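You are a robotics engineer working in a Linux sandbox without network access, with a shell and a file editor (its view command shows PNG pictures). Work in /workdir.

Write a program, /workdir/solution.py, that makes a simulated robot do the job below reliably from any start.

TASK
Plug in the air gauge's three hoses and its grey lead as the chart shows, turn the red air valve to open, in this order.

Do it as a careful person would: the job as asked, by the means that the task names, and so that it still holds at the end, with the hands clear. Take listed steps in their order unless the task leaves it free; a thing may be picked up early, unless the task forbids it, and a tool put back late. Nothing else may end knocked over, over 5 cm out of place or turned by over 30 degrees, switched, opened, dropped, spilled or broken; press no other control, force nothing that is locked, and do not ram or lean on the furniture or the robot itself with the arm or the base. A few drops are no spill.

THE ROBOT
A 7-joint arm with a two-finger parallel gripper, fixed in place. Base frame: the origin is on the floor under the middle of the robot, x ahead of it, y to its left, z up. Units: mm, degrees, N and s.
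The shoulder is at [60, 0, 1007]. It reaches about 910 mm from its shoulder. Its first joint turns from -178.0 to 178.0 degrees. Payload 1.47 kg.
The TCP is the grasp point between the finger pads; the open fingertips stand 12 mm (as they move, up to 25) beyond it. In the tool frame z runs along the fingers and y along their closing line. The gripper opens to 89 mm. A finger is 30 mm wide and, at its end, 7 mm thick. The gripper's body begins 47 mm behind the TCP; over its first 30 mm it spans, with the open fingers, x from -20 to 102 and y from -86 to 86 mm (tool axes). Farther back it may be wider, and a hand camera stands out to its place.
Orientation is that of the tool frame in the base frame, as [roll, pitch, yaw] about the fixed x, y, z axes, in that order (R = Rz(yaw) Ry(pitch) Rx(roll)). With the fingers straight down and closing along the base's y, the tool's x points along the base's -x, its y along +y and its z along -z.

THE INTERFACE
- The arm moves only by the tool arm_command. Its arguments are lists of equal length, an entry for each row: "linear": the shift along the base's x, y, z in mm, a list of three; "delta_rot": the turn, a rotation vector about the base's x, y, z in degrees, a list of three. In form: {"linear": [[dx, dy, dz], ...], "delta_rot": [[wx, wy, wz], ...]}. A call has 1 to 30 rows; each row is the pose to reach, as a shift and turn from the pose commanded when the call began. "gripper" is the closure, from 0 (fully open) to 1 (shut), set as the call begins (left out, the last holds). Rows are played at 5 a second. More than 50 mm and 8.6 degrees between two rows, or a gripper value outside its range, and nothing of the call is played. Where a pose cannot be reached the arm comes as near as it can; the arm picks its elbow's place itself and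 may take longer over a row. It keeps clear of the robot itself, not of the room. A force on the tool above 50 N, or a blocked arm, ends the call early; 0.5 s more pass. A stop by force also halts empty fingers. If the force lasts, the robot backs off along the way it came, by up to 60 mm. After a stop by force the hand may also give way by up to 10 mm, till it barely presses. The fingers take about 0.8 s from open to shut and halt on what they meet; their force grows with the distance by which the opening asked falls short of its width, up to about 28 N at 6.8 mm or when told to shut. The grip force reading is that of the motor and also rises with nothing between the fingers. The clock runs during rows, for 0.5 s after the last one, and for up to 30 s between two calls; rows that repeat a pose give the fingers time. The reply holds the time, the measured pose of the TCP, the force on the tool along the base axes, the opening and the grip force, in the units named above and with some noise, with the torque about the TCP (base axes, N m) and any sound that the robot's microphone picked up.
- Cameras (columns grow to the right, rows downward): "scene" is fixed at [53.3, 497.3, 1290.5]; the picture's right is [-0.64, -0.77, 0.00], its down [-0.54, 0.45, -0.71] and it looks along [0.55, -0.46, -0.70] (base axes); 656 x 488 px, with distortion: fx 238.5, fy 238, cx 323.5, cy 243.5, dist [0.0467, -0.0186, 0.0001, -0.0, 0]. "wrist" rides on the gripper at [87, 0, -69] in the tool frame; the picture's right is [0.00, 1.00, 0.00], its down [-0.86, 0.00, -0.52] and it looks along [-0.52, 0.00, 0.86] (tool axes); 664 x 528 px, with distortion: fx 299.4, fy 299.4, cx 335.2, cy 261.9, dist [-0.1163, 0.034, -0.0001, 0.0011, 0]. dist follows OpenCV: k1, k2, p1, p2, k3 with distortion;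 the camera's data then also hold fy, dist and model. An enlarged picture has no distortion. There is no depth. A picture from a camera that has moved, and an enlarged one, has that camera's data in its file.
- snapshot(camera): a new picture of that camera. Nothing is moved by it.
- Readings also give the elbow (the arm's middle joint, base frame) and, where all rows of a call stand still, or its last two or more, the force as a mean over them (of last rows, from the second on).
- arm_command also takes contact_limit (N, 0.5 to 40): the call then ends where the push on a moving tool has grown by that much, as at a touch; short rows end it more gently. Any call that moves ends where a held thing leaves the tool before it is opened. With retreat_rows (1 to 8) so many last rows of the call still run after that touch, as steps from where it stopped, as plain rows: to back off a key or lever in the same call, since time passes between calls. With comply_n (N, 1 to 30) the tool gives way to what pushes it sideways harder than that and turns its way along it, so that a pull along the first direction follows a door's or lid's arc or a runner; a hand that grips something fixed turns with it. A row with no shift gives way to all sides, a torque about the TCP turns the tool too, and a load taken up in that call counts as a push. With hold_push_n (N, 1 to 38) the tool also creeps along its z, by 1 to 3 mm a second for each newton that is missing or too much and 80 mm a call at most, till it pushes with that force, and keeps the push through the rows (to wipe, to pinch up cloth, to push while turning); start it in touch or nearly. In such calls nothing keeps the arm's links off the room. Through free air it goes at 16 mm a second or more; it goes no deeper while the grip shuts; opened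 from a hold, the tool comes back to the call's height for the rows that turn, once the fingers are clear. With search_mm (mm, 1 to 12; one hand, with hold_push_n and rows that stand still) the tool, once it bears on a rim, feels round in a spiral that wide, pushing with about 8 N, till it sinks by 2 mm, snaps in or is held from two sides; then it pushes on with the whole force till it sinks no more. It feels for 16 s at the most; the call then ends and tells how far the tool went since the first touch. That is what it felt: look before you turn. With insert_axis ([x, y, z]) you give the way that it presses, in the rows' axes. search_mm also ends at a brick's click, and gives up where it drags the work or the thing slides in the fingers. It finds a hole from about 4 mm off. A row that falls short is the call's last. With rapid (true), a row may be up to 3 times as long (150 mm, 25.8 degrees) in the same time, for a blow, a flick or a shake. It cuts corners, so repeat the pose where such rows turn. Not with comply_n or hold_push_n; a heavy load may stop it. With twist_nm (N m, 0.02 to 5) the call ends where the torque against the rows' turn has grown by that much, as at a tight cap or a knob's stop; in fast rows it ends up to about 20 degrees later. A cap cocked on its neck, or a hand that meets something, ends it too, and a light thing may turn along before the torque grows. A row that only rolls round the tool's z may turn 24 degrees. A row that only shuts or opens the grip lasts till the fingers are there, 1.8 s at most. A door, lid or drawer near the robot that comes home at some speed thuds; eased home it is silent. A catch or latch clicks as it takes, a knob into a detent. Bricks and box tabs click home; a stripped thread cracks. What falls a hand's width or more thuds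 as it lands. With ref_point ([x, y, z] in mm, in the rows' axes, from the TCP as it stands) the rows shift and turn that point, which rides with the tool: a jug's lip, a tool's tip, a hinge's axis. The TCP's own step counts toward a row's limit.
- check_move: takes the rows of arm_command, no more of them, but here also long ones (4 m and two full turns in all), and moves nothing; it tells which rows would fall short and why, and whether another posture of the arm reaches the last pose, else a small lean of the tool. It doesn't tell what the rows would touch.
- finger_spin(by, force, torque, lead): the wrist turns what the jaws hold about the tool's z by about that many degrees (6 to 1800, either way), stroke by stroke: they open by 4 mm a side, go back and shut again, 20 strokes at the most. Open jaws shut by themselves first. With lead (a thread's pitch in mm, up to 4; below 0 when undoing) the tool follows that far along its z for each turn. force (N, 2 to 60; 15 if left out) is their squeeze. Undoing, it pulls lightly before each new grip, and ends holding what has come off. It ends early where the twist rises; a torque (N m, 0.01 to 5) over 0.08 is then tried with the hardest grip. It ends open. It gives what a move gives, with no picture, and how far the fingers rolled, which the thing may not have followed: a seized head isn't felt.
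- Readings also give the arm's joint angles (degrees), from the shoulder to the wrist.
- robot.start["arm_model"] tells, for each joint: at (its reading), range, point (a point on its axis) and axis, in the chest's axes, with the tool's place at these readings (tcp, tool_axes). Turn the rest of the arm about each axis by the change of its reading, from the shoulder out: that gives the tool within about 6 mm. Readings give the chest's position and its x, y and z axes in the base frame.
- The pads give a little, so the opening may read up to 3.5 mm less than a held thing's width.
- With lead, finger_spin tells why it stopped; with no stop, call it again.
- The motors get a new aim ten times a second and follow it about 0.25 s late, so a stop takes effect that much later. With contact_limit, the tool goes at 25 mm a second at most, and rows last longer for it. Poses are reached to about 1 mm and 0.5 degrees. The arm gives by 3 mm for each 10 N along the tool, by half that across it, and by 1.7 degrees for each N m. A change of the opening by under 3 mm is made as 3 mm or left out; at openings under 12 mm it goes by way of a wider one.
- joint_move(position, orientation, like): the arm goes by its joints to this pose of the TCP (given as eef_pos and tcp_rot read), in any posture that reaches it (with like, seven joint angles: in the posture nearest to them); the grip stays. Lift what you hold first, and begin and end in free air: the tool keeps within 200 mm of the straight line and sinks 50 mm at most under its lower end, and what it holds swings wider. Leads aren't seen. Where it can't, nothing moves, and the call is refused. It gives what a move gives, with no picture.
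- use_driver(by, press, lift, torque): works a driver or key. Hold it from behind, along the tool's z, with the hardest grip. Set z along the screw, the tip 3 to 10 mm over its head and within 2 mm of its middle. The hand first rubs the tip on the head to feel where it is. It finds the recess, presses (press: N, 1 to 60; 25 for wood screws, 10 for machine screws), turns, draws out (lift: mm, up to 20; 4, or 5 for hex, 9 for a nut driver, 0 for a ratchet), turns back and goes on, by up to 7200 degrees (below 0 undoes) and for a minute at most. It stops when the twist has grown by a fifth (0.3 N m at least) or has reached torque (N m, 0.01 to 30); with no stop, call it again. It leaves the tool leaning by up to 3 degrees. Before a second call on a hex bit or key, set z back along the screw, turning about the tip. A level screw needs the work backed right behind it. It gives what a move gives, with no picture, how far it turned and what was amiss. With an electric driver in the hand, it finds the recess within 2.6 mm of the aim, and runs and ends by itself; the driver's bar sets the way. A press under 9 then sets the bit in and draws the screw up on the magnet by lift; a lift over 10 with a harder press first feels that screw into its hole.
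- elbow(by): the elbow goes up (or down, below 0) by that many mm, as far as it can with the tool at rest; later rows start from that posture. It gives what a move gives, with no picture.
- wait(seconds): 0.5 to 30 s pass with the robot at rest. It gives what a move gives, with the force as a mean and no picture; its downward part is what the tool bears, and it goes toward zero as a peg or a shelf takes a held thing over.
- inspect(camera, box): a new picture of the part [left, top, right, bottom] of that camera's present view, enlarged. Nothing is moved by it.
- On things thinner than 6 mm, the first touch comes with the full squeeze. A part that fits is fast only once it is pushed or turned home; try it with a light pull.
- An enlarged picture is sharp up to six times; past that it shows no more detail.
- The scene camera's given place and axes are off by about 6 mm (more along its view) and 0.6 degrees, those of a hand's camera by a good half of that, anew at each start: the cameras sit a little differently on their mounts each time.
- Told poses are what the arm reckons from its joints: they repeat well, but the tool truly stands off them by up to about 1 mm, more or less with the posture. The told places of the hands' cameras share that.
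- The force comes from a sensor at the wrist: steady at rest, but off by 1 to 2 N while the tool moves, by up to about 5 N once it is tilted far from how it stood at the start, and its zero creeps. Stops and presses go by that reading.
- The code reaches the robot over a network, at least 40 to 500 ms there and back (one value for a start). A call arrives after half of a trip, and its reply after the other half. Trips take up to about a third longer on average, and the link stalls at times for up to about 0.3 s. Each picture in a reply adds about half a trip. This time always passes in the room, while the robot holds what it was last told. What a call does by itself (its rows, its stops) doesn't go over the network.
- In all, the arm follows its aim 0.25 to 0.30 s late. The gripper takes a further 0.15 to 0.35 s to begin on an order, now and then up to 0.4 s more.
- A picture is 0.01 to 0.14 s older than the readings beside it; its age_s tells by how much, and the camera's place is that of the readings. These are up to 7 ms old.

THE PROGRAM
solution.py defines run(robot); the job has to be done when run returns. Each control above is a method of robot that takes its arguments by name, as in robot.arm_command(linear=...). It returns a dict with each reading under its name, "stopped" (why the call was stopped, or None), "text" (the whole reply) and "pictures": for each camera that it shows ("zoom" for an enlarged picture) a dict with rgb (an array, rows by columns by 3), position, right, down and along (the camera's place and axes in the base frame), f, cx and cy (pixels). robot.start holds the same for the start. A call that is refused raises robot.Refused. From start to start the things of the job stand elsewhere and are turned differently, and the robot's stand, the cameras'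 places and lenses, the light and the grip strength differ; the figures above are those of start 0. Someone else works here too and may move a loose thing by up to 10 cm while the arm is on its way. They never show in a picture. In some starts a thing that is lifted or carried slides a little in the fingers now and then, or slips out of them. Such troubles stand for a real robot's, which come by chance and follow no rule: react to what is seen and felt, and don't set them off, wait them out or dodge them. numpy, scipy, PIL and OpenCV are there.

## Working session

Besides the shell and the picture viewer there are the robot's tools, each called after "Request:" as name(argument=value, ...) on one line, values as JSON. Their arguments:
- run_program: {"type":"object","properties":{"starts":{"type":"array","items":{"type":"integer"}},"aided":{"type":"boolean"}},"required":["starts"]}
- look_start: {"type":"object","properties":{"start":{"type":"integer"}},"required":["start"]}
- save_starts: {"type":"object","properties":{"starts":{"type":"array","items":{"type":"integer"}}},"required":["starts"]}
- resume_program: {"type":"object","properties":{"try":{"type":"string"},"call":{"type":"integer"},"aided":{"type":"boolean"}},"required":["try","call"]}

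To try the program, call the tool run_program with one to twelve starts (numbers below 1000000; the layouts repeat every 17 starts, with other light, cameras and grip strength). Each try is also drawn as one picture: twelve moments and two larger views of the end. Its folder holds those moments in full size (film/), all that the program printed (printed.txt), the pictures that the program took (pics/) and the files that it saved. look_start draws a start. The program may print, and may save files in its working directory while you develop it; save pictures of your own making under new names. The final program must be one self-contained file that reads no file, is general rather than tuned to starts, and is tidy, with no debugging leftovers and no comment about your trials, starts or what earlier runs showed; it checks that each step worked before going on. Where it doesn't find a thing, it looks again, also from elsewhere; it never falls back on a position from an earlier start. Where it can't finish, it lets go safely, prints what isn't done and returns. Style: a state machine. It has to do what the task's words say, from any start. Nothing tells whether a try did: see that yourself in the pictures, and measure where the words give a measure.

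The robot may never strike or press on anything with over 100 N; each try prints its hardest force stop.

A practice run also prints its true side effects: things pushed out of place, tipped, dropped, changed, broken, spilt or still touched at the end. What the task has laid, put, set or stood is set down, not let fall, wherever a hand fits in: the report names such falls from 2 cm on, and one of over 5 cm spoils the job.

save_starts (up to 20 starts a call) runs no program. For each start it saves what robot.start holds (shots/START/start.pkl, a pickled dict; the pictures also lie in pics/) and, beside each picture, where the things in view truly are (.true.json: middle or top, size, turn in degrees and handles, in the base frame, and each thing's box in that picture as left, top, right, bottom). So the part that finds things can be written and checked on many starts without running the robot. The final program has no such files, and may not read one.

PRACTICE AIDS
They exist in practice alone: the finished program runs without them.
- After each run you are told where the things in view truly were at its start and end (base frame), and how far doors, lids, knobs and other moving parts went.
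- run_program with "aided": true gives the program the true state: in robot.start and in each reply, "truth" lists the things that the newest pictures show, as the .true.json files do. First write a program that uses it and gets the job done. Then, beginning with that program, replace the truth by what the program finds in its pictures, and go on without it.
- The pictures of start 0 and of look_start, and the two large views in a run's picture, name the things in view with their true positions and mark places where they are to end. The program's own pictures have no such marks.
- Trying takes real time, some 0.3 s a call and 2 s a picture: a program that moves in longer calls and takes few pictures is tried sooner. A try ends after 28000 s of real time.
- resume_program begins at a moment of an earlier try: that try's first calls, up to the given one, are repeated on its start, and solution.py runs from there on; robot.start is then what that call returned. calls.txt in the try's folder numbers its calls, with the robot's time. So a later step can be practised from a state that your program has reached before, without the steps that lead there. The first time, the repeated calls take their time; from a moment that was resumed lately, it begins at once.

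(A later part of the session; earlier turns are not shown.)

```bash
cd /workdir && ls dev runs && wc -l dev/p*.py && cat dev/build.sh
```

```text
dev:
base0.py
build.sh
cam.py
dbg.py
ed.py
frames.json
inhand_data.py
ins.py
layouts.py
lib.py
maps.py
mkres.py
mont.py
p1_geom.py
p2_bench.py
p3_survey.py
p4_plugs.py
p4z_inhand.py
p5_arm.py
p6_plan.py
p7_job.py
pr.sh
t_ba.py
t_choose.py
t_col.py
t_hand.py
t_plug.py
t_row.py
t_seat.py
t_shape.py
t_sock.py
x_cord.py
x_full.py
x_res.py
x_survey.py

runs:
002_start1
003_start1
004_start1
005_start1
006_start1
007_start5
008_start5
009_start13
010_start13
011_start3
011_start6
011_start7
011_start8
012_start3
012_start7
013_start1
013_start3
013_start6
013_start7
014_start0
014_start1
014_start3
014_start6
015_start0
015_start10
015_start13
015_start15
015_start4
015_start6
016_start0
017_start4
018_start11
018_start12
018_start14
018_start16
018_start18
018_start2
018_start20
018_start22
018_start7
018_start8
018_start9
  158 dev/p1_geom.py
   88 dev/p2_bench.py
   83 dev/p3_survey.py
  169 dev/p4_plugs.py
  101 dev/p4z_inhand.py
  181 dev/p5_arm.py
  168 dev/p6_plan.py
  565 dev/p7_job.py
 1513 total
#!/bin/bash
# usage: build.sh [tail.py ...]
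cd /workdir/dev; cat p[0-9]*.py > lib.py; cat lib.py "$@" > ../solution.py
```

```bash
cd /workdir && cat dev/p1_geom.py dev/p5_arm.py
```

```text
"""Connect the air gauge as its chart shows, then open the air valve.

Lengths are in mm and angles in degrees.  The bench frame has its origin on the
bench top under the supply's socket, x to the right along the row of devices,
y from their fronts backwards and z up.
"""
import collections
import itertools
import math

import cv2
import numpy as np
from scipy import ndimage
from scipy.optimize import least_squares, minimize
from scipy.spatial.transform import Rotation

UP = np.array([0.0, 0.0, 1.0])


# ---------------------------------------------------------------- geometry

def vec(*values):
    return np.array(values, float)


def turn(axis, degrees):
    return Rotation.from_euler(axis, degrees, degrees=True).as_matrix()


def from_rotvec(degrees):
    return Rotation.from_rotvec(degrees, degrees=True).as_matrix()


def to_rotvec(matrix):
    return Rotation.from_matrix(matrix).as_rotvec(degrees=True)


def heading(degrees):
    return vec(math.cos(math.radians(degrees)), math.sin(math.radians(degrees)), 0)


def headings(degrees):
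    return np.c_[np.cos(np.radians(degrees)), np.sin(np.radians(degrees)), np.zeros(len(degrees))]


def span(v):
    """Level length of a vector, or of each of many."""
    return np.hypot(v[..., 0], v[..., 1])


def bearing(v):
    return math.degrees(math.atan2(v[1], v[0]))


def wrap(degrees):
    return (degrees + 180.0) % 360.0 - 180.0


def attitude(yaw, pitch=0.0, roll=0.0):
    """Tool axes with the camera's side towards yaw.  Pitch points the fingers that
    way; roll, about the level line along yaw, points them to its left."""
    return turn('z', yaw) @ turn('x', roll) @ turn('y', -pitch) @ np.diag([1.0, -1.0, -1.0])


def grid(*axes):
    return np.stack(np.meshgrid(*axes, indexing='ij'), -1).reshape(-1, len(axes)).astype(float)


class Frame:
    """An upright frame placed in the robot's base frame."""

    def __init__(self, origin=(0, 0, 0), yaw=0.0):
        self.origin, self.yaw, self.axes = np.array(origin, float), yaw, turn('z', yaw)

    def to_base(self, p):
        return np.asarray(p, float) @ self.axes.T + self.origin

    def from_base(self, p):
        return (np.asarray(p, float) - self.origin) @ self.axes


class View:
    """A picture with its camera, placed in a frame and corrected for its mount."""

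    def __init__(self, picture, frame=None, mount=None):
        frame = frame or Frame()
        mount = np.zeros(6) if mount is None else mount
        self.picture, self.rgb = picture, picture['rgb']
        axes = np.array([picture['right'], picture['down'], picture['along']], float).T
        self.place = frame.from_base(np.asarray(picture['position']) + axes @ mount[:3])
        self.axes = frame.axes.T @ axes @ from_rotvec(mount[3:])
        self.focal = vec(picture['f'], picture.get('fy', picture['f']))
        self.centre = vec(picture['cx'], picture['cy'])
        self.dist = np.array(picture.get('dist', np.zeros(5)), float)

    def project(self, points):
        """Pixels of points; far outside the picture for those that it cannot show."""
        c = (np.asarray(points, float) - self.place) @ self.axes
        depth = np.maximum(c[..., 2], 1e-3)
        x, y = c[..., 0] / depth, c[..., 1] / depth
        hidden = x * x + y * y > 3.5
        x, y = np.where(hidden, 0, x), np.where(hidden, 0, y)
        k1, k2, p1, p2, k3 = self.dist
        r2 = x * x + y * y
        radial = 1 + r2 * (k1 + r2 * (k2 + r2 * k3))
        pixels = np.stack([x * radial + 2 * p1 * x * y + p2 * (r2 + 2 * x * x),
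                           y * radial + p1 * (r2 + 2 * y * y) + 2 * p2 * x * y], -1)
        return np.where(hidden[..., None], -1e4, pixels * self.focal + self.centre)

    def rays(self, pixels):
        matrix = np.array([[self.focal[0], 0, self.centre[0]],
                           [0, self.focal[1], self.centre[1]], [0, 0, 1]])
        flat = cv2.undistortPointsIter(np.array(pixels, float).reshape(-1, 1, 2), matrix, self.dist,
                                       None, None, (3, 30, 1e-8)).reshape(-1, 2)
        return np.c_[flat, np.ones(len(flat))] @ self.axes.T

    def on_plane(self, pixels, axis, level):
        rays = self.rays(pixels)
        return self.place + rays * ((level - self.place[axis]) / rays[:, axis])[:, None]

    def shows(self, points, border=0):
        u, v = np.moveaxis(self.project(points), -1, 0)
        rows, columns = self.rgb.shape[:2]
        return (u >= border) & (v >= border) & (u <= columns - 1 - border) & (v <= rows - 1 - border)

    def sample(self, image, points):
        """The image's values at a rows x columns array of points; 0 outside."""
        pixels = self.project(points).astype(np.float32)
        return cv2.remap(image, pixels[..., 0], pixels[..., 1], cv2.INTER_LINEAR)

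    def outline(self, points):
        """Mask of the convex body with these corners."""
        mask = np.zeros(self.rgb.shape[:2], np.uint8)
        pixels = self.project(points)
        pixels = pixels[pixels[:, 0] > -9e3]
        if len(pixels) > 2:
            cv2.fillConvexPoly(mask, cv2.convexHull(np.round(pixels * 8).astype(np.int32)), 1, shift=3)
        return mask > 0


def sheet(origin, across, down, columns, rows):
    """A rows x columns array of points on a plane."""
    return (np.asarray(origin, float) + np.arange(columns)[None, :, None] * np.asarray(across, float)
            + np.arange(rows)[:, None, None] * np.asarray(down, float))


def ramp(x, low, high):
    return np.clip((x - low) / (high - low), 0, 1).astype(np.float32)


def over(x, limit, scale):
    """By how many times the scale x exceeds a limit."""
    return np.maximum(x - limit, 0) / scale


def blur(image, sigma):
    return cv2.GaussianBlur(np.asarray(image, np.float32), (0, 0), sigma)


# ---------------------------------------------------------------- the arm

FINGERTIP = vec(0, 0, 25)       # tool frame, with the fingers nearly shut
CAMERA = vec(87, 0, -69)
FULL_OPENING = 89.0
TRAVEL_HEIGHT = 110.0


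class Trouble(Exception):
    """A step did not do what it should."""


class Arm:
    """The robot, spoken to in the bench frame.  A pose is the place of the point
    between the fingertips with the yaw, pitch and roll of attitude()."""

    def __init__(self, robot):
        self.robot, self.reading, self.heard = robot, robot.start, ''
        self.frame, self.mount = Frame(), np.zeros(6)
        self.rest_force, self.shut = np.zeros(3), False
        model = robot.start['arm_model']
        _, shoulder, _, elbow, _, wrist, flange = np.array(model['point'])
        self.shoulder_in_base = np.array(robot.start['chest position']) + shoulder @ robot.start['chest axes']
        self.stretch = np.linalg.norm(elbow - shoulder) + np.linalg.norm(wrist - elbow)
        self.hand_length = abs((model['tcp'] - wrist) @ model['axis'][6]) + FINGERTIP[2]
        self.wrist_offset = np.linalg.norm(np.cross(flange - wrist, model['axis'][6]))

    @property
    def shoulder(self):
        return self.frame.from_base(self.shoulder_in_base)

    @property
    def axes(self):
        return self.frame.axes.T @ Rotation.from_euler('xyz', self.reading['tcp_rot'], degrees=True).as_matrix()

    @property
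    def tip(self):
        return self.frame.from_base(self.reading['eef_pos']) + self.axes @ FINGERTIP

    @property
    def angles(self):
        yaw, roll, pitch = Rotation.from_matrix(self.axes @ np.diag([1, -1, -1])).as_euler('ZXY', degrees=True)
        return vec(self.unwind(yaw, self.tip), -pitch, roll)

    @property
    def opening(self):
        return self.reading['width']

    @property
    def force(self):
        """The force on the hand, over that at the last tare."""
        return self.frame.axes.T @ self.reading.get('mean force', self.reading['wrist_force']) - self.rest_force

    def spare_reach(self, tip, axes):
        """By how much the arm could still stretch at this pose."""
        wrist = tip - self.hand_length * axes[:, 2] - self.shoulder
        along = wrist @ axes[:, 2]
        return self.stretch - math.hypot(along, np.linalg.norm(wrist - along * axes[:, 2]) - self.wrist_offset)

    def unwind(self, yaw, place):
        """The same yaw, counted as the wrist's last joint has to reach it there."""
        outward = bearing(place - self.shoulder)
        return outward + wrap(yaw - outward)

    def note(self, reply):
        self.reading = reply
        self.heard += ' '.join(line for line in reply['text'].splitlines() if 'heard' in line)
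        return reply

    def rows(self, poses):
        tcp, axes = self.tip - self.axes @ FINGERTIP, self.axes
        turned = [(tip, attitude(*angles)) for tip, angles in poses]
        return {'linear': [(self.frame.axes @ (tip - to @ FINGERTIP - tcp)).tolist() for tip, to in turned],
                'delta_rot': [(self.frame.axes @ to_rotvec(to @ axes.T)).tolist() for _, to in turned]}

    def reaches(self, poses):
        return 'would fall short' not in self.robot.check_move(**self.rows(poses))

    def command(self, rows, opening=None, **options):
        if opening is not None:
            self.shut = opening == 0
            options['gripper'] = float(np.clip(1 - opening / FULL_OPENING, 0, 1))
        return self.note(self.robot.arm_command(**rows, **options))

    def follow(self, poses, step=42.0, opening=None, **options):
        """Pass through the poses in straight lines; true unless something stopped the arm."""
        path, (tip, angles) = [], (self.tip, self.angles)
        for to_tip, to_angles in poses:
            to_tip, to_angles = np.array(to_tip, float), np.array(to_angles, float)
            count = math.ceil(max(np.linalg.norm(to_tip - tip) / step, np.linalg.norm(to_angles - angles) / 7, 1))
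            path += [(tip + (to_tip - tip) * k / count, angles + (to_angles - angles) * k / count)
                     for k in range(1, count + 1)]
            tip, angles = to_tip, to_angles
        path.append(path[-1])
        while path:
            count = 1
            while count < min(len(path), 30) and np.linalg.norm(path[count][1] - self.angles) < 150:
                count += 1
            part, path = path[:count], path[count:]
            if self.command(self.rows(part), opening, **options)['stopped']:
                return False
            if path and np.linalg.norm(self.tip - part[-1][0]) > 6:
                return False
        return True

    def travel(self, tip, angles, opening=None, height=TRAVEL_HEIGHT):
        """Go to a pose over everything that is in front of the devices."""
        tip = np.array(tip, float)
        angles = vec(self.unwind(angles[0], tip), *angles[1:])
        poses = []
        if self.tip[2] < height - 5:
            poses.append((vec(*self.tip[:2], height), self.angles))
        if tip[2] < height:
            poses.append((vec(*tip[:2], height), angles))
        return self.follow(poses + [(tip, angles)], opening=opening) and np.linalg.norm(self.tip - tip) < 6

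    def slide(self, shifts, opening=None, **options):
        """Move the arm's aim through these shifts from where it is now."""
        linear = (np.array(shifts, float) @ self.frame.axes.T).tolist()
        return self.command({'linear': linear, 'delta_rot': [[0, 0, 0]] * len(linear)}, opening, **options)

    def nudge(self, shift=(0, 0, 0), rest=2, opening=None, **options):
        return self.slide([shift] * (1 + rest), opening, **options)

    def steer(self, shift, angles, about):
        """Shift the arm's aim, and turn it about a point by most of what the tool lacks of these angles."""
        lack = np.clip(0.7 * to_rotvec(attitude(*angles) @ self.axes.T), -2, 2)
        linear, turning, lever = (self.frame.axes @ v for v in (shift, lack, about - self.tip + self.axes @ FINGERTIP))
        self.command({'linear': [linear.tolist()] * 3, 'delta_rot': [turning.tolist()] * 3}, ref_point=lever.tolist())

    def touch_down(self, tip, beyond=5.0):
        """Sink on this place till the hand meets something."""
        self.tare()
        aside, height = (tip - self.tip) * (1, 1, 0), self.tip[2] - tip[2]
        depths = *np.arange(4, height - 7, 4), *np.arange(max(height - 6.5, 1), height + beyond, 1.5)
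        return bool(self.slide([aside - depth * UP for depth in depths], contact_limit=3.0)['stopped'])

    def tare(self):
        if 'mean force' not in self.reading:
            self.nudge()
        self.rest_force = self.rest_force + self.force

    def settle(self, tip, angles, within=0.5):
        for _ in range(3):
            if np.linalg.norm(self.tip - tip) < within and np.abs(self.angles - angles).max() < 0.7:
                break
            self.follow([(tip, angles)])

    def untwist(self):
        """Get the arm out of a wound-up posture, high over the bench."""
        joints = self.reading['joint angles']
        if abs(joints[2]) > 70 or abs(joints[4]) > 90 or joints[5] < 0:
            pose = vec(np.clip(self.tip[0], 100, 300), -180, 220), (90, 10, 0)
            self.travel(*pose)
            self.unfold(*pose)

    def unfold(self, tip, angles):
        """Go to a pose by the joints, ending with the elbow up and the wrist unwound."""
        axes = attitude(*angles)
        place = self.frame.to_base(tip - axes @ FINGERTIP)
        outward = bearing(place - self.shoulder_in_base)
        self.note(self.robot.joint_move(
            position=place.tolist(),
            orientation=Rotation.from_matrix(self.frame.axes @ axes).as_euler('xyz', degrees=True).tolist(),
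            like=[outward, 0, 0, 100, 0, 90, wrap(outward - self.frame.yaw - angles[0])]))

    def picture(self, camera='wrist'):
        return dict(self.robot.snapshot(camera=camera)['pictures'][camera], opening=self.opening)

    def view(self, picture=None):
        return View(picture or self.picture(), self.frame, self.mount)

    def view_of_fingers(self):
        """An enlarged view of what is between the fingertips."""
        column, row = View(self.robot.start['pictures']['wrist']).centre
        box = [round(edge) for edge in (column - 100, row - 45, column + 100, row + 140)]
        return self.view(self.robot.inspect(camera='wrist', box=box)['pictures']['zoom'])

    def aim_camera(self, place, angles, opening=FULL_OPENING):
        return self.travel(place + attitude(*angles) @ (FINGERTIP - CAMERA), angles, opening)
```

```bash
cd /workdir && sed -n 1,300p dev/p7_job.py
```

```text
# ---------------------------------------------------------------- the job

SURVEY_POSES = [((40, -140, 215), (180, 22, -18)), ((140, -100, 215), (90, 24, 0)), ((120, -140, 215), (0, 20, 14)),
                ((480, -140, 215), (0, 22, 18)), ((500, -150, 215), (90, 42, 0)), ((330, -130, 215), (90, 34, 0)),
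                ((330, -140, 215), (160, 15, -18))]
LOOK_POSES = [((x, -115, 340), (90, 16, 0)) for x in (-40, 270, 580)]
SPARE_LOOK_POSES = [((x, -60, 300), (90, 20, 0)) for x in (-170, 120, 420, 640)]
# In this order no plug has to be carried past a socket that another cord hangs from.
INNER_ENDS = ('readout B', 'readout KEY', 'readout AIR', 'readout A')
OUTER_ENDS = ('ring gauge IN', 'supply OUT', 'bore gauge IN', 'palm button IN')
CARRY_HEIGHT = 55.0
LANE = -85.0            # y at which a carried plug clears those that are plugged in
PIN_LENGTH = PIN_TIP - BODY_FRONT
PAST_THE_RIM = 4.5      # depth from which a pin is surely in its hole
INWARD = vec(0, 1, 0)
SIDEWAYS = vec(1, 0, 1)
MOST_ROUNDS = 45
MOST_TROUBLES = 45


class Hold:
    """How a plug sits in the fingers: its middle in the tool's axes from the fingertips,
    and the tool's angles at which it is level and points at the devices."""

    def __init__(self, middle, angles):
        self.middle, self.angles = middle, angles

    def pose_for(self, place):
        return place - attitude(*self.angles) @ self.middle, self.angles


class Job:
    """The state machine: each state is a method that returns the next one."""

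    def __init__(self, robot):
        self.arm = Arm(robot)
        self.overviews = list(robot.start['pictures'].values())
        self.survey_pictures = []
        self.surveyed = self.touched = self.valve_open = False
        self.socket_error = np.zeros(3)     # where seated plugs were felt to be, from where the pictures put them
        self.bench = None
        self.gaps = {}                      # socket with a plug in it: how far that stands out from home
        self.loose = {}                     # empty socket: the plug that is meant for it
        self.tries = collections.Counter()  # by the kind of chore and its socket
        self.bad_holds = []
        self.plug = self.socket = self.grasp = self.hold = self.lever = None
        self.rounds = self.troubles = self.misses = self.valve_turns = 0

    def run(self):
        state = self.find_bench
        while state:
            try:
                state = state()
            except (Trouble, self.arm.robot.Refused) as trouble:
                print(f'{state.__name__}: {trouble}')
                self.troubles += 1
                state = self.recover if self.troubles < MOST_TROUBLES + 3 else self.report

    # ------------------------------------------------------------ getting the lie of things

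    def find_bench(self):
        frame, quality = find_row(self.overviews)
        if quality < 0.65:
            return self.look_round
        self.arm.frame = frame
        return self.survey

    def look_round(self):
        """Take more pictures of the room, from near the robot."""
        arm = self.arm
        if len(self.overviews) > 2:
            return self.report
        for outward in (-50, 0, 50):
            arm.unfold(arm.shoulder + 340 * heading(outward), (outward, 25, 0))
            self.overviews += [arm.picture(), arm.picture('scene')]
        return self.find_bench

    def survey(self):
        """Measure the row of sockets, and the camera's mount with it, from several sides."""
        arm = self.arm
        if len(self.survey_pictures) >= 3 * len(SURVEY_POSES):
            return self.report
        arm.unfold(vec(200, -160, 220), (90, 10, 0))
        elsewhere = len(self.survey_pictures) * vec(2, -2, 1)
        for place, angles in SURVEY_POSES:
            arm.aim_camera(place + elsewhere, angles)
            self.survey_pictures.append(arm.picture())
        frame, mount = arm.frame, arm.mount
        for slack in (30, 6):
            frame, mount, sightings = fit_bench(self.survey_pictures, frame, mount, slack)
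        if sightings < 12:
            return self.survey
        arm.frame, arm.mount, self.surveyed = frame, mount, True
        return self.look

    def views_from(self, poses):
        arm, views = self.arm, []
        arm.untwist()
        for place, angles in poses[::1 if arm.tip[0] < 270 else -1]:
            arm.aim_camera(vec(*place), angles)
            views.append(arm.view())
            arm.untwist()
        return views

    def take_stock(self, views):
        """Note what is in the sockets and what lies loose; true if every plug is accounted for."""
        fronts = BenchMap(views, (-60, -200), (610, 0), 1.0, level=SOCKET_HEIGHT)
        gaps = {socket: fronts.seat_gap(socket, colour) for colour, pair in WIRING.items() for socket in pair}
        self.gaps = {socket: gap for socket, gap in gaps.items() if gap is not None}
        self.bench = BenchMap(views, (-380, -300), (920, 110), 1.25, self.gaps)
        self.loose = {}
        for colour, sockets in WIRING.items():
            empty = [socket for socket in sockets if socket not in self.gaps]
            plugs = [p for p in self.bench.plugs(colour) if len(p.cord) > 5][:len(empty)] if empty else []
            plugs.sort(key=lambda p: p.place[0])
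            if len(plugs) < len(empty) and plugs and plugs[0].cord[-1, 0] < plugs[0].place[0]:
                empty = empty[1:]
            self.loose.update({socket: plug.uncurled(socket) for socket, plug in zip(empty, plugs)})
        return len(self.gaps) + len(self.loose) == len(SOCKETS)

    def infer_the_rest(self):
        """Follow the cords of plugs that do not show from their other ends."""
        for colour, sockets in WIRING.items():
            for socket, other in (sockets, sockets[::-1]):
                known = Plug(colour, seat(other), 90) if other in self.gaps else self.loose.get(other)
                if known and socket not in self.gaps and socket not in self.loose:
                    known.cord = self.bench.trace(known)
                    if len(known.cord) > 5:
                        self.loose[socket] = known.far_end().uncurled(socket)

    def look(self):
        self.rounds += 1
        views = self.views_from(LOOK_POSES)
        if not self.take_stock(views) and not self.take_stock(views + self.views_from(SPARE_LOOK_POSES)):
            self.infer_the_rest()
        return self.choose if self.touched else self.touch_bench

    def touch_bench(self):
        """Feel for the bench top, which tells the height of the sockets better than pictures do."""
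        arm, angles = self.arm, vec(90, 9, 0)
        tip = Planner(arm, self.bench, self.gaps).bare_spot() + corner_drop(attitude(*angles), 17) * UP
        arm.travel(tip + 24 * UP, angles, opening=17)
        met = arm.touch_down(tip, beyond=8)
        level = arm.tip[2] - corner_drop(arm.axes, 17)
        if not met or abs(level) > 3.6 + self.troubles:
            raise Trouble('the bench top is not where the pictures put it')
        arm.frame, arm.mount, _ = fit_bench(self.survey_pictures, arm.frame, arm.mount, 6, arm.frame.origin[2] + level)
        self.touched = True
        return self.choose

    # ------------------------------------------------------------ deciding

    @staticmethod
    def partner(socket):
        return next(other for pair in WIRING.values() if socket in pair for other in pair if other != socket)

    def unfinished(self):
        return [socket for socket in SOCKETS if self.gaps.get(socket, PIN_LENGTH) > 3]

    def overshoot(self, socket):
        """How far the inner end of a left-hand hose has to be drawn back to lie before its socket."""
        if socket not in INNER_ENDS[2:] or socket not in self.loose:
            return 0
        beyond = self.loose[socket].place[0] - SOCKETS[socket]
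        return beyond if beyond > 28 else 0

    def stubborn(self, socket):
        """How often the plug for this socket has had to be shifted."""
        return self.tries['shift', socket]

    def clutter_borne(self, socket):
        return 25 + 20 * min(self.stubborn(socket), 3)

    def neighbours(self, socket):
        """Sockets of the other loose plugs that lie, with the start of their cords, against the plug for this one."""
        plug = self.loose[socket]
        return [other for other, near in self.loose.items() if near.colour != plug.colour
                and span(np.vstack([near.place, near.cord[:25]]) - plug.at(-10)).min() < 28]

    def place_in_queue(self, socket):
        """Inner ends first, unless their cords would bar the way of others; stubborn plugs wait a while."""
        waiting = (self.tries['pick', socket] + self.tries['shift', socket]) // 6 + 2 * (socket == OUTER_ENDS[-1])
        if socket in OUTER_ENDS:
            return waiting, len(SOCKETS) + OUTER_ENDS.index(socket), 0
        ways = [sorted((plug.place[0], SOCKETS[other])) for other, plug in self.loose.items()
                if other in INNER_ENDS and other != socket]
        return waiting, sum(low - 22 < SOCKETS[socket] < high + 22 for low, high in ways), INNER_ENDS.index(socket)

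    def chores(self, planner):
        """What could be done next, the most pressing first: its kind, socket, state and grasp."""
        queue = sorted(self.loose, key=self.place_in_queue)
        plugs = [(socket, self.loose[socket]) for socket in queue]
        for socket, plug in plugs:
            if plug.place[1] < self.bench.edge:
                yield 'haul', socket, self.haul, planner.grasp_to_shift(plug)
        for socket, plug in plugs:
            if self.overshoot(self.partner(socket)) and self.tries['pull', socket] < 4:
                yield 'pull', socket, self.shift, planner.grasp_to_shift(plug)
        for socket, plug in plugs[1:]:
            walled_in = plug.place[1] > -45 and np.abs(plug.cord[:25, 0] - SOCKETS[queue[0]]).min() < 55
            if (walled_in or plug.place[1] < self.bench.edge + 35) and self.tries['rescue', socket] < 3:
                yield 'rescue', socket, self.shift, planner.grasp_to_shift(plug)
        for socket, plug in plugs:
            yield 'pick', socket, self.pick, planner.grasp_to_plug_in(plug, self.clutter_borne(socket))
            if self.stubborn(socket) > self.tries['clear', socket]:
                self.tries['clear', socket] += 1
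                for other in self.neighbours(socket):
                    yield 'shift', other, self.shift, planner.grasp_to_shift(self.loose[other])
            yield 'shift', socket, self.shift, planner.grasp_to_shift(plug)

    def choose(self):
        if not self.unfinished():
            return self.report if self.valve_open else self.look_at_valve
        if self.rounds > MOST_ROUNDS or self.troubles > MOST_TROUBLES:
            return self.report
        self.misses = 0
        self.socket = next((socket for socket in self.unfinished() if socket in self.gaps), None)
        if self.socket:
            return self.take_in_socket
        for kind, socket, state, grasp in self.chores(Planner(self.arm, self.bench, self.gaps, self.bad_holds)):
            if grasp:
                self.socket, self.plug, self.grasp = socket, grasp.plug, grasp
                self.tries[kind, socket] += 1
                return state
        self.bad_holds.clear()
        self.troubles += 5
        raise Trouble('no plug is to be had')

    # ------------------------------------------------------------ taking and moving plugs

    def look_closely(self):
        """A map of the planned hold's surroundings, from straight above it."""
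        arm, grasp = self.arm, self.grasp
        angles = vec(grasp.angles[0], 12, grasp.angles[2] / 2)
        axes = attitude(*angles)
        camera = vec(*grasp.point[:2], 205)
        while clearance(camera + (FINGERTIP - CAMERA + hand_points(30)) @ axes.T).min() < 12:
            camera[2] += 10
        if not arm.aim_camera(camera, angles, grasp.opening):
            if np.linalg.norm(arm.tip - camera - axes @ (FINGERTIP - CAMERA)) > 60:
                self.spoil_hold('cannot get over the plug', 40)
        return BenchMap([arm.view()], grasp.point[:2] - 110, grasp.point[:2] + 110, 0.7, self.gaps)

    def spoil_hold(self, reason, radius=12):
        self.bad_holds.append((self.grasp.point, radius))
        raise Trouble(reason)

    def close_on(self, grasp):
        """Come down on the bench round a plug or cord and shut the fingers."""
        arm, over = self.arm, grasp.tip + 24 * UP
        path = [(grasp.tip + 60 * UP, grasp.angles), (over, grasp.angles)]
        if not arm.reaches(path + [(grasp.tip, grasp.angles)]):
            self.spoil_hold('the hold is out of reach', 40)
        if not arm.follow(path, opening=grasp.opening):
            self.spoil_hold('stopped on the way down')
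        arm.settle(over, grasp.angles, within=1.0)
        if np.linalg.norm(arm.tip - over) > 3 or np.abs(arm.angles - grasp.angles).max() > 3:
            self.spoil_hold('the hand does not get to the hold', 40)
        arm.touch_down(grasp.tip)
        if arm.tip[2] - corner_drop(arm.axes, grasp.opening) > 7:
            self.spoil_hold('the fingers came down on something')
        arm.nudge(rest=4, opening=0)

    def holds_plug(self):
        return PLUG_WIDTHS[0] < self.arm.opening < PLUG_WIDTHS[1]

    def pick(self):
        arm = self.arm
        close = self.look_closely()
        found = [p for p in close.plugs(self.plug.colour) if np.linalg.norm(p.place - self.plug.place) < 30]
        if not found:
            raise Trouble(f'the {self.plug.colour} plug is no longer where it was')
        self.plug = found[0].uncurled(self.socket)
        self.grasp = (Planner(arm, close, self.gaps).grasp_to_plug_in(self.plug, self.clutter_borne(self.socket) + 20)
                      or self.spoil_hold('no clear hold on the plug'))
        self.close_on(self.grasp)
        if not self.holds_plug():
            raise Trouble(f'the fingers shut to {arm.opening:.1f} mm')
        self.hold = Hold(arm.axes.T @ (self.plug.place - arm.tip) * (1, 0, 1), vec(90, arm.angles[1], 0))
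        return self.carry

    def lean_to_reach(self):
        """Roll the hold until the arm reaches the socket with it."""
        for roll in (0, -5, -10, -15, -20, -25):
            self.hold.angles[2] = roll
            tip, angles = self.hold.pose_for(seat(self.socket) + 6 * INWARD)
            if self.arm.spare_reach(tip, attitude(*angles)) > 22:
                break

    def carry(self):
        arm = self.arm
        self.lean_to_reach()
        tip, angles = self.hold.pose_for(vec(SOCKETS[self.socket], LANE, CARRY_HEIGHT))
        lifted = vec(*arm.tip[:2], tip[2])
        path = [(lifted, arm.angles), (vec(lifted[0], min(lifted[1], tip[1]), tip[2]), arm.angles), (tip, angles)]
        low, high = sorted((lifted[0], tip[0]))
        may_snag = any(low < SOCKETS[socket] < high for socket in self.gaps)
        if not arm.follow(path, step=25, **({'contact_limit': 15.0} if may_snag else {})):
            raise Trouble('stopped on the way to the socket')
```

```bash
cd /workdir && sed -n 301,570p dev/p7_job.py
```

```text
        return self.take_aim

    def take_aim(self):
        """See how the plug sits in the fingers now."""
        arm, hold = self.arm, self.hold
        if not self.holds_plug():
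            raise Trouble('the plug has left the fingers')
        fit = EdgeFit(arm.view_of_fingers(), arm.tip, arm.axes, self.plug.colour)
        pose, score = fit.best(hold.middle, hold.angles[1])
        if score < 0.4:
            raise Trouble('cannot make out the plug in the fingers')
        self.hold = Hold(pose[:3], vec(90 - pose[4], pose[3] - 0.5, 0))
        self.lean_to_reach()
        tip, angles = self.hold.pose_for(seat(self.socket))
        hand = tip + hand_points(arm.opening) @ attitude(*angles).T
        if angles[1] > 27 or abs(pose[4]) > 8 or clearance(hand, self.gaps).min() < 0:
            raise Trouble('the plug sits badly in the fingers')
        return self.enter

    # ------------------------------------------------------------ plugging in

    def pose_at(self, depth):
        """The pose that has the held plug's pin so deep in the socket."""
        return self.hold.pose_for(seat(self.socket) + self.socket_error + (depth - PIN_LENGTH) * INWARD)

    def from_home(self):
        """Where the held plug is, from where it would be if it were home."""
        return self.arm.tip + self.arm.axes @ self.hold.middle - seat(self.socket) - self.socket_error

    def depth(self):
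        return self.from_home()[1] + PIN_LENGTH

    def advance(self, by):
        """A step into the socket that gives way sideways and keeps the plug straight."""
        mouth = seat(self.socket) + self.socket_error + BODY_FRONT * INWARD
        self.arm.steer(0.3 * self.arm.force * SIDEWAYS + by * INWARD, self.hold.angles, mouth)

    def ease(self):
        """Give way till the hand presses on nothing."""
        for _ in range(8):
            if np.linalg.norm(self.arm.force) < 2.5:
                break
            self.advance(np.clip(0.4 * self.arm.force[1], -3.5, 3.5))

    def enter(self):
        """Get the pin past the socket's rim, by feel if it does not go straight in."""
        arm = self.arm
        tip, angles = self.pose_at(-14)
        arm.follow([(vec(tip[0], arm.tip[1] + 15, tip[2] + 6), angles), (tip, angles)], step=15)
        arm.follow([self.pose_at(-9)])
        arm.follow([self.pose_at(-4.5)])
        arm.tare()
        arm.heard = ''
        arm.follow([self.pose_at(-3), self.pose_at(8)], step=1.5, contact_limit=7.0)
        arm.nudge()
        for _ in range(4):
            if self.depth() > PAST_THE_RIM or -arm.force[1] > 8:
                break
            self.advance(2.0)
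        if self.depth() < PAST_THE_RIM:
            self.ease()
            arm.nudge(rest=3, hold_push_n=10, search_mm=6, insert_axis=(arm.frame.axes @ INWARD).tolist())
            for _ in range(2):
                self.advance(0)
        return self.push_home if self.depth() > PAST_THE_RIM and self.holds_plug() else self.draw_back

    def draw_back(self):
        """Back away from the socket for another try."""
        self.misses += 1
        if self.misses > 2:
            raise Trouble('the pin does not go into the socket')
        self.leave_socket()
        return self.take_aim

    def leave_socket(self):
        arm = self.arm
        clear = arm.tip - (self.depth() + 10) * INWARD
        arm.follow([(clear, arm.angles)], step=5)
        arm.follow([self.hold.pose_for(vec(SOCKETS[self.socket], LANE, CARRY_HEIGHT))], step=20)

    def push_home(self):
        arm = self.arm
        for _ in range(18):
            if 'snap' in arm.heard or -arm.force[1] > 27 or self.depth() > PIN_LENGTH + 2:
                break
            self.advance(2.5 if -arm.force[1] < 10 else 1.8)
        self.ease()
        if 'snap' in arm.heard or self.depth() > PIN_LENGTH - 2:
            return self.tug
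        return self.let_go if self.depth() > 6 or not self.grasp else self.draw_back

    def tug(self):
        """Try the plug with a light pull."""
        arm, error = self.arm, self.from_home()
        start = self.depth()
        for _ in range(8):
            self.advance(-0.9)
            if arm.force[1] > 4 or start - self.depth() > 3:
                break
        if start - self.depth() > 3 and self.misses < 2:
            self.misses += 1
            arm.heard = ''
            return self.push_home
        if self.grasp and 'snap' in arm.heard:
            self.socket_error += 0.5 * np.clip(error, -3, 3)
        self.ease()
        return self.let_go

    def take_in_socket(self):
        """Take a fresh, straight hold on a plug that is only part of the way in."""
        arm = self.arm
        self.grasp, self.hold = None, Hold(vec(8, 0, -3.5), vec(90, 9, 0))
        self.lean_to_reach()
        tip, angles = self.pose_at(PIN_LENGTH - self.gaps[self.socket])
        arm.travel(tip + 30 * UP, angles, opening=28)
        arm.settle(tip + 30 * UP, angles, within=1.0)
        if arm.touch_down(tip, beyond=0):
            raise Trouble('the fingers came down on something')
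        arm.settle(tip, angles)
        arm.tare()
        arm.nudge(rest=4, opening=0)
        if not self.holds_plug():
            raise Trouble(f'the fingers shut to {arm.opening:.1f} mm')
        arm.heard = ''
        return self.push_home

    # ------------------------------------------------------------ putting things down

    def errand(self, places, drawn):
        """Cost of places for the chosen plug, and of drawing its cord's other end along by so much."""
        plug, goal, other = self.plug, SOCKETS[self.socket], self.partner(self.socket)
        pull = self.overshoot(other)
        cost = np.abs(drawn - pull) / 12 if other in INNER_ENDS and other in self.loose else 0
        if pull:
            lie = {socket: self.loose[socket].cord[:35, 1].mean() for socket in OUTER_ENDS[:2] if socket in self.loose}
            return cost + np.abs(places[:, 1] - (-155 if lie[self.socket] == min(lie.values()) else -55)) / 30
        astray = np.abs(places[:, 0] - goal)
        return (cost + astray / 900 + over(astray, max(abs(plug.place[0] - goal), 20), 30)
                + over(-span(places - plug.place), -np.clip(25 * self.stubborn(self.socket), 30, 90), 6))

    def better_place(self):
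        """Shift and turn from the present grasp to where its plug is easy to take."""
        other = self.partner(self.socket)
        far_end = (seat(other) + BOOT_BACK * INWARD if other in self.gaps
                   else self.loose[other].place if other in self.loose else self.plug.cord[-1])
        return Planner(self.arm, self.bench, self.gaps, self.bad_holds).shift_for(self.grasp, far_end, self.errand)

    def take_hold(self):
        """Grip the plug or cord at the planned place, if it is still there."""
        grasp, close = self.grasp, self.look_closely()
        paint, along = close.paints[self.plug.colour], heading(grasp.angles[0])
        across = np.arange(-9, 9.1, 0.5)[:, None] * heading(grasp.angles[0] + 90)
        profile = sum(close.read(paint, grasp.point + across + ahead * along) for ahead in (-8, 0, 8))
        if profile.max() < 1:
            self.spoil_hold(f'the {self.plug.colour} cord is no longer where it was')
        if grasp.arc:
            grasp.tip = grasp.tip + profile @ across / profile.sum()
        self.close_on(grasp)
        if self.arm.opening < 2:
            self.spoil_hold('the fingers shut on nothing')

    def shift(self):
        """Move a plug to a better place on the bench."""
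        arm = self.arm
        move, turning = self.better_place()
        self.take_hold()
        lift = (75 if self.stubborn(self.socket) > 2 else 32) * UP
        start, end, angles = arm.tip, arm.tip + move, arm.angles + (turning, 0, 0)
        off_the_wall = vec(start[0], min(start[1], max(end[1], LANE)), start[2]) if self.gaps else start
        arm.follow([(start + lift, arm.angles), (off_the_wall + lift, arm.angles), (end + lift, angles)], step=18)
        return self.set_down

    def haul(self):
        """Lift in a cord that hangs over the bench's edge, and lay it along the bench."""
        arm, grasp, root = self.arm, self.grasp, self.plug.cord[-1]
        self.take_hold()
        start, slack = arm.tip, CORD_LENGTH - grasp.arc - 15
        spot = vec(start[0] + np.clip(root[0] - start[0], -50, 50), self.bench.edge + 120, start[2])
        height = min(grasp.arc + 60, 25 + math.sqrt(max(slack ** 2 - span(spot - root) ** 2, 0)), 210)
        sideways = 175 if SOCKETS[self.socket] < 275 else 5
        turning = np.clip(wrap(sideways - bearing(self.plug.place - start)), -90, 90)
        outward = bearing(spot - arm.shoulder)
        angles = vec(np.clip(arm.angles[0] + turning, outward - 145, outward + 145), 0, 0)
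        arm.follow([((start + spot) / 2 + 0.7 * height * UP, arm.angles), (spot + height * UP, arm.angles),
                    (spot + height * UP, angles)], step=16)
        return self.set_down

    def put_down(self):
        """Lay the held plug on a free part of the bench, near where it came from."""
        arm = self.arm
        if abs(self.from_home()[0]) < 10 and self.depth() > -20:
            self.leave_socket()
        move, turning = self.better_place()
        angles = vec(self.grasp.angles[0] + turning, np.clip(self.hold.angles[1], 5, 15), 0)
        self.hold = None
        arm.follow([(vec(*(self.grasp.point + move)[:2], CARRY_HEIGHT), angles)], step=22)
        return self.set_down

    def set_down(self):
        """Lower what is held onto the bench, wherever the hand has got to."""
        arm = self.arm
        tip = vec(*arm.tip[:2], corner_drop(arm.axes, arm.opening) + 1.5)
        if arm.tip[2] > tip[2] + 40:
            arm.follow([(tip + 30 * UP, arm.angles)], step=16)
        arm.touch_down(tip, beyond=0)
        return self.let_go

    def let_go(self):
        arm = self.arm
        self.hold = None
        if arm.shut:
            arm.nudge(rest=3, opening=max(arm.opening + 12, 18))
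        if arm.tip[2] < TRAVEL_HEIGHT + 20:
            clear = arm.tip - 20 * arm.axes[:, 2]
            arm.follow([(clear, arm.angles), (vec(*clear[:2], TRAVEL_HEIGHT + 40), arm.angles)])
        return self.look

    def recover(self):
        if not self.surveyed:
            return self.find_bench
        return self.put_down if self.hold and self.grasp and self.arm.opening > 2 else self.let_go

    # ------------------------------------------------------------ the valve

    def look_at_valve(self):
        arm = self.arm
        for place in ((0, 85, 270), (-40, 60, 250)):
            arm.travel(vec(*arm.tip[:2], max(arm.tip[2], 150)), arm.angles)
            arm.aim_camera(vec(*place), (90, 25, 0), 40)
            self.lever = find_lever(arm.view())
            if self.lever is not None:
                break
        else:
            raise Trouble('the valve does not show')
        self.valve_open = abs(self.lever - VALVE_OPEN) < 5
        if self.valve_open:
            return self.look
        self.valve_turns += 1
        return self.turn_valve if self.valve_turns < 5 else self.report

    def turn_valve(self):
        arm, tip = self.arm, VALVE - 8 * UP
        start, end = vec(self.lever, 15, 0), vec(VALVE_OPEN + 2, 15, 0)
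        arm.follow([(tip + 50 * UP, start), (tip + 24 * UP, start)], opening=40)
        if arm.touch_down(tip, beyond=0):
            raise Trouble('the fingers came down on the valve')
        arm.nudge(rest=5, opening=0)
        if arm.opening < 6:
            raise Trouble('the fingers missed the lever')
        arm.follow([(arm.tip, start + (end - start) * k / 20) for k in range(1, 21)], twist_nm=0.8)
        arm.nudge(rest=4, opening=40)
        arm.follow([(arm.tip + 60 * UP, arm.angles)])
        return self.look_at_valve

    # ------------------------------------------------------------ the end

    def report(self):
        for socket in self.unfinished():
            print(f'not done: no plug is home in {socket}')
        print('all is plugged in and the air is on' if self.valve_open and not self.unfinished()
              else 'not done: the air valve is not open' if not self.valve_open else 'the air is on')


def run(robot):
    Job(robot).run()
```

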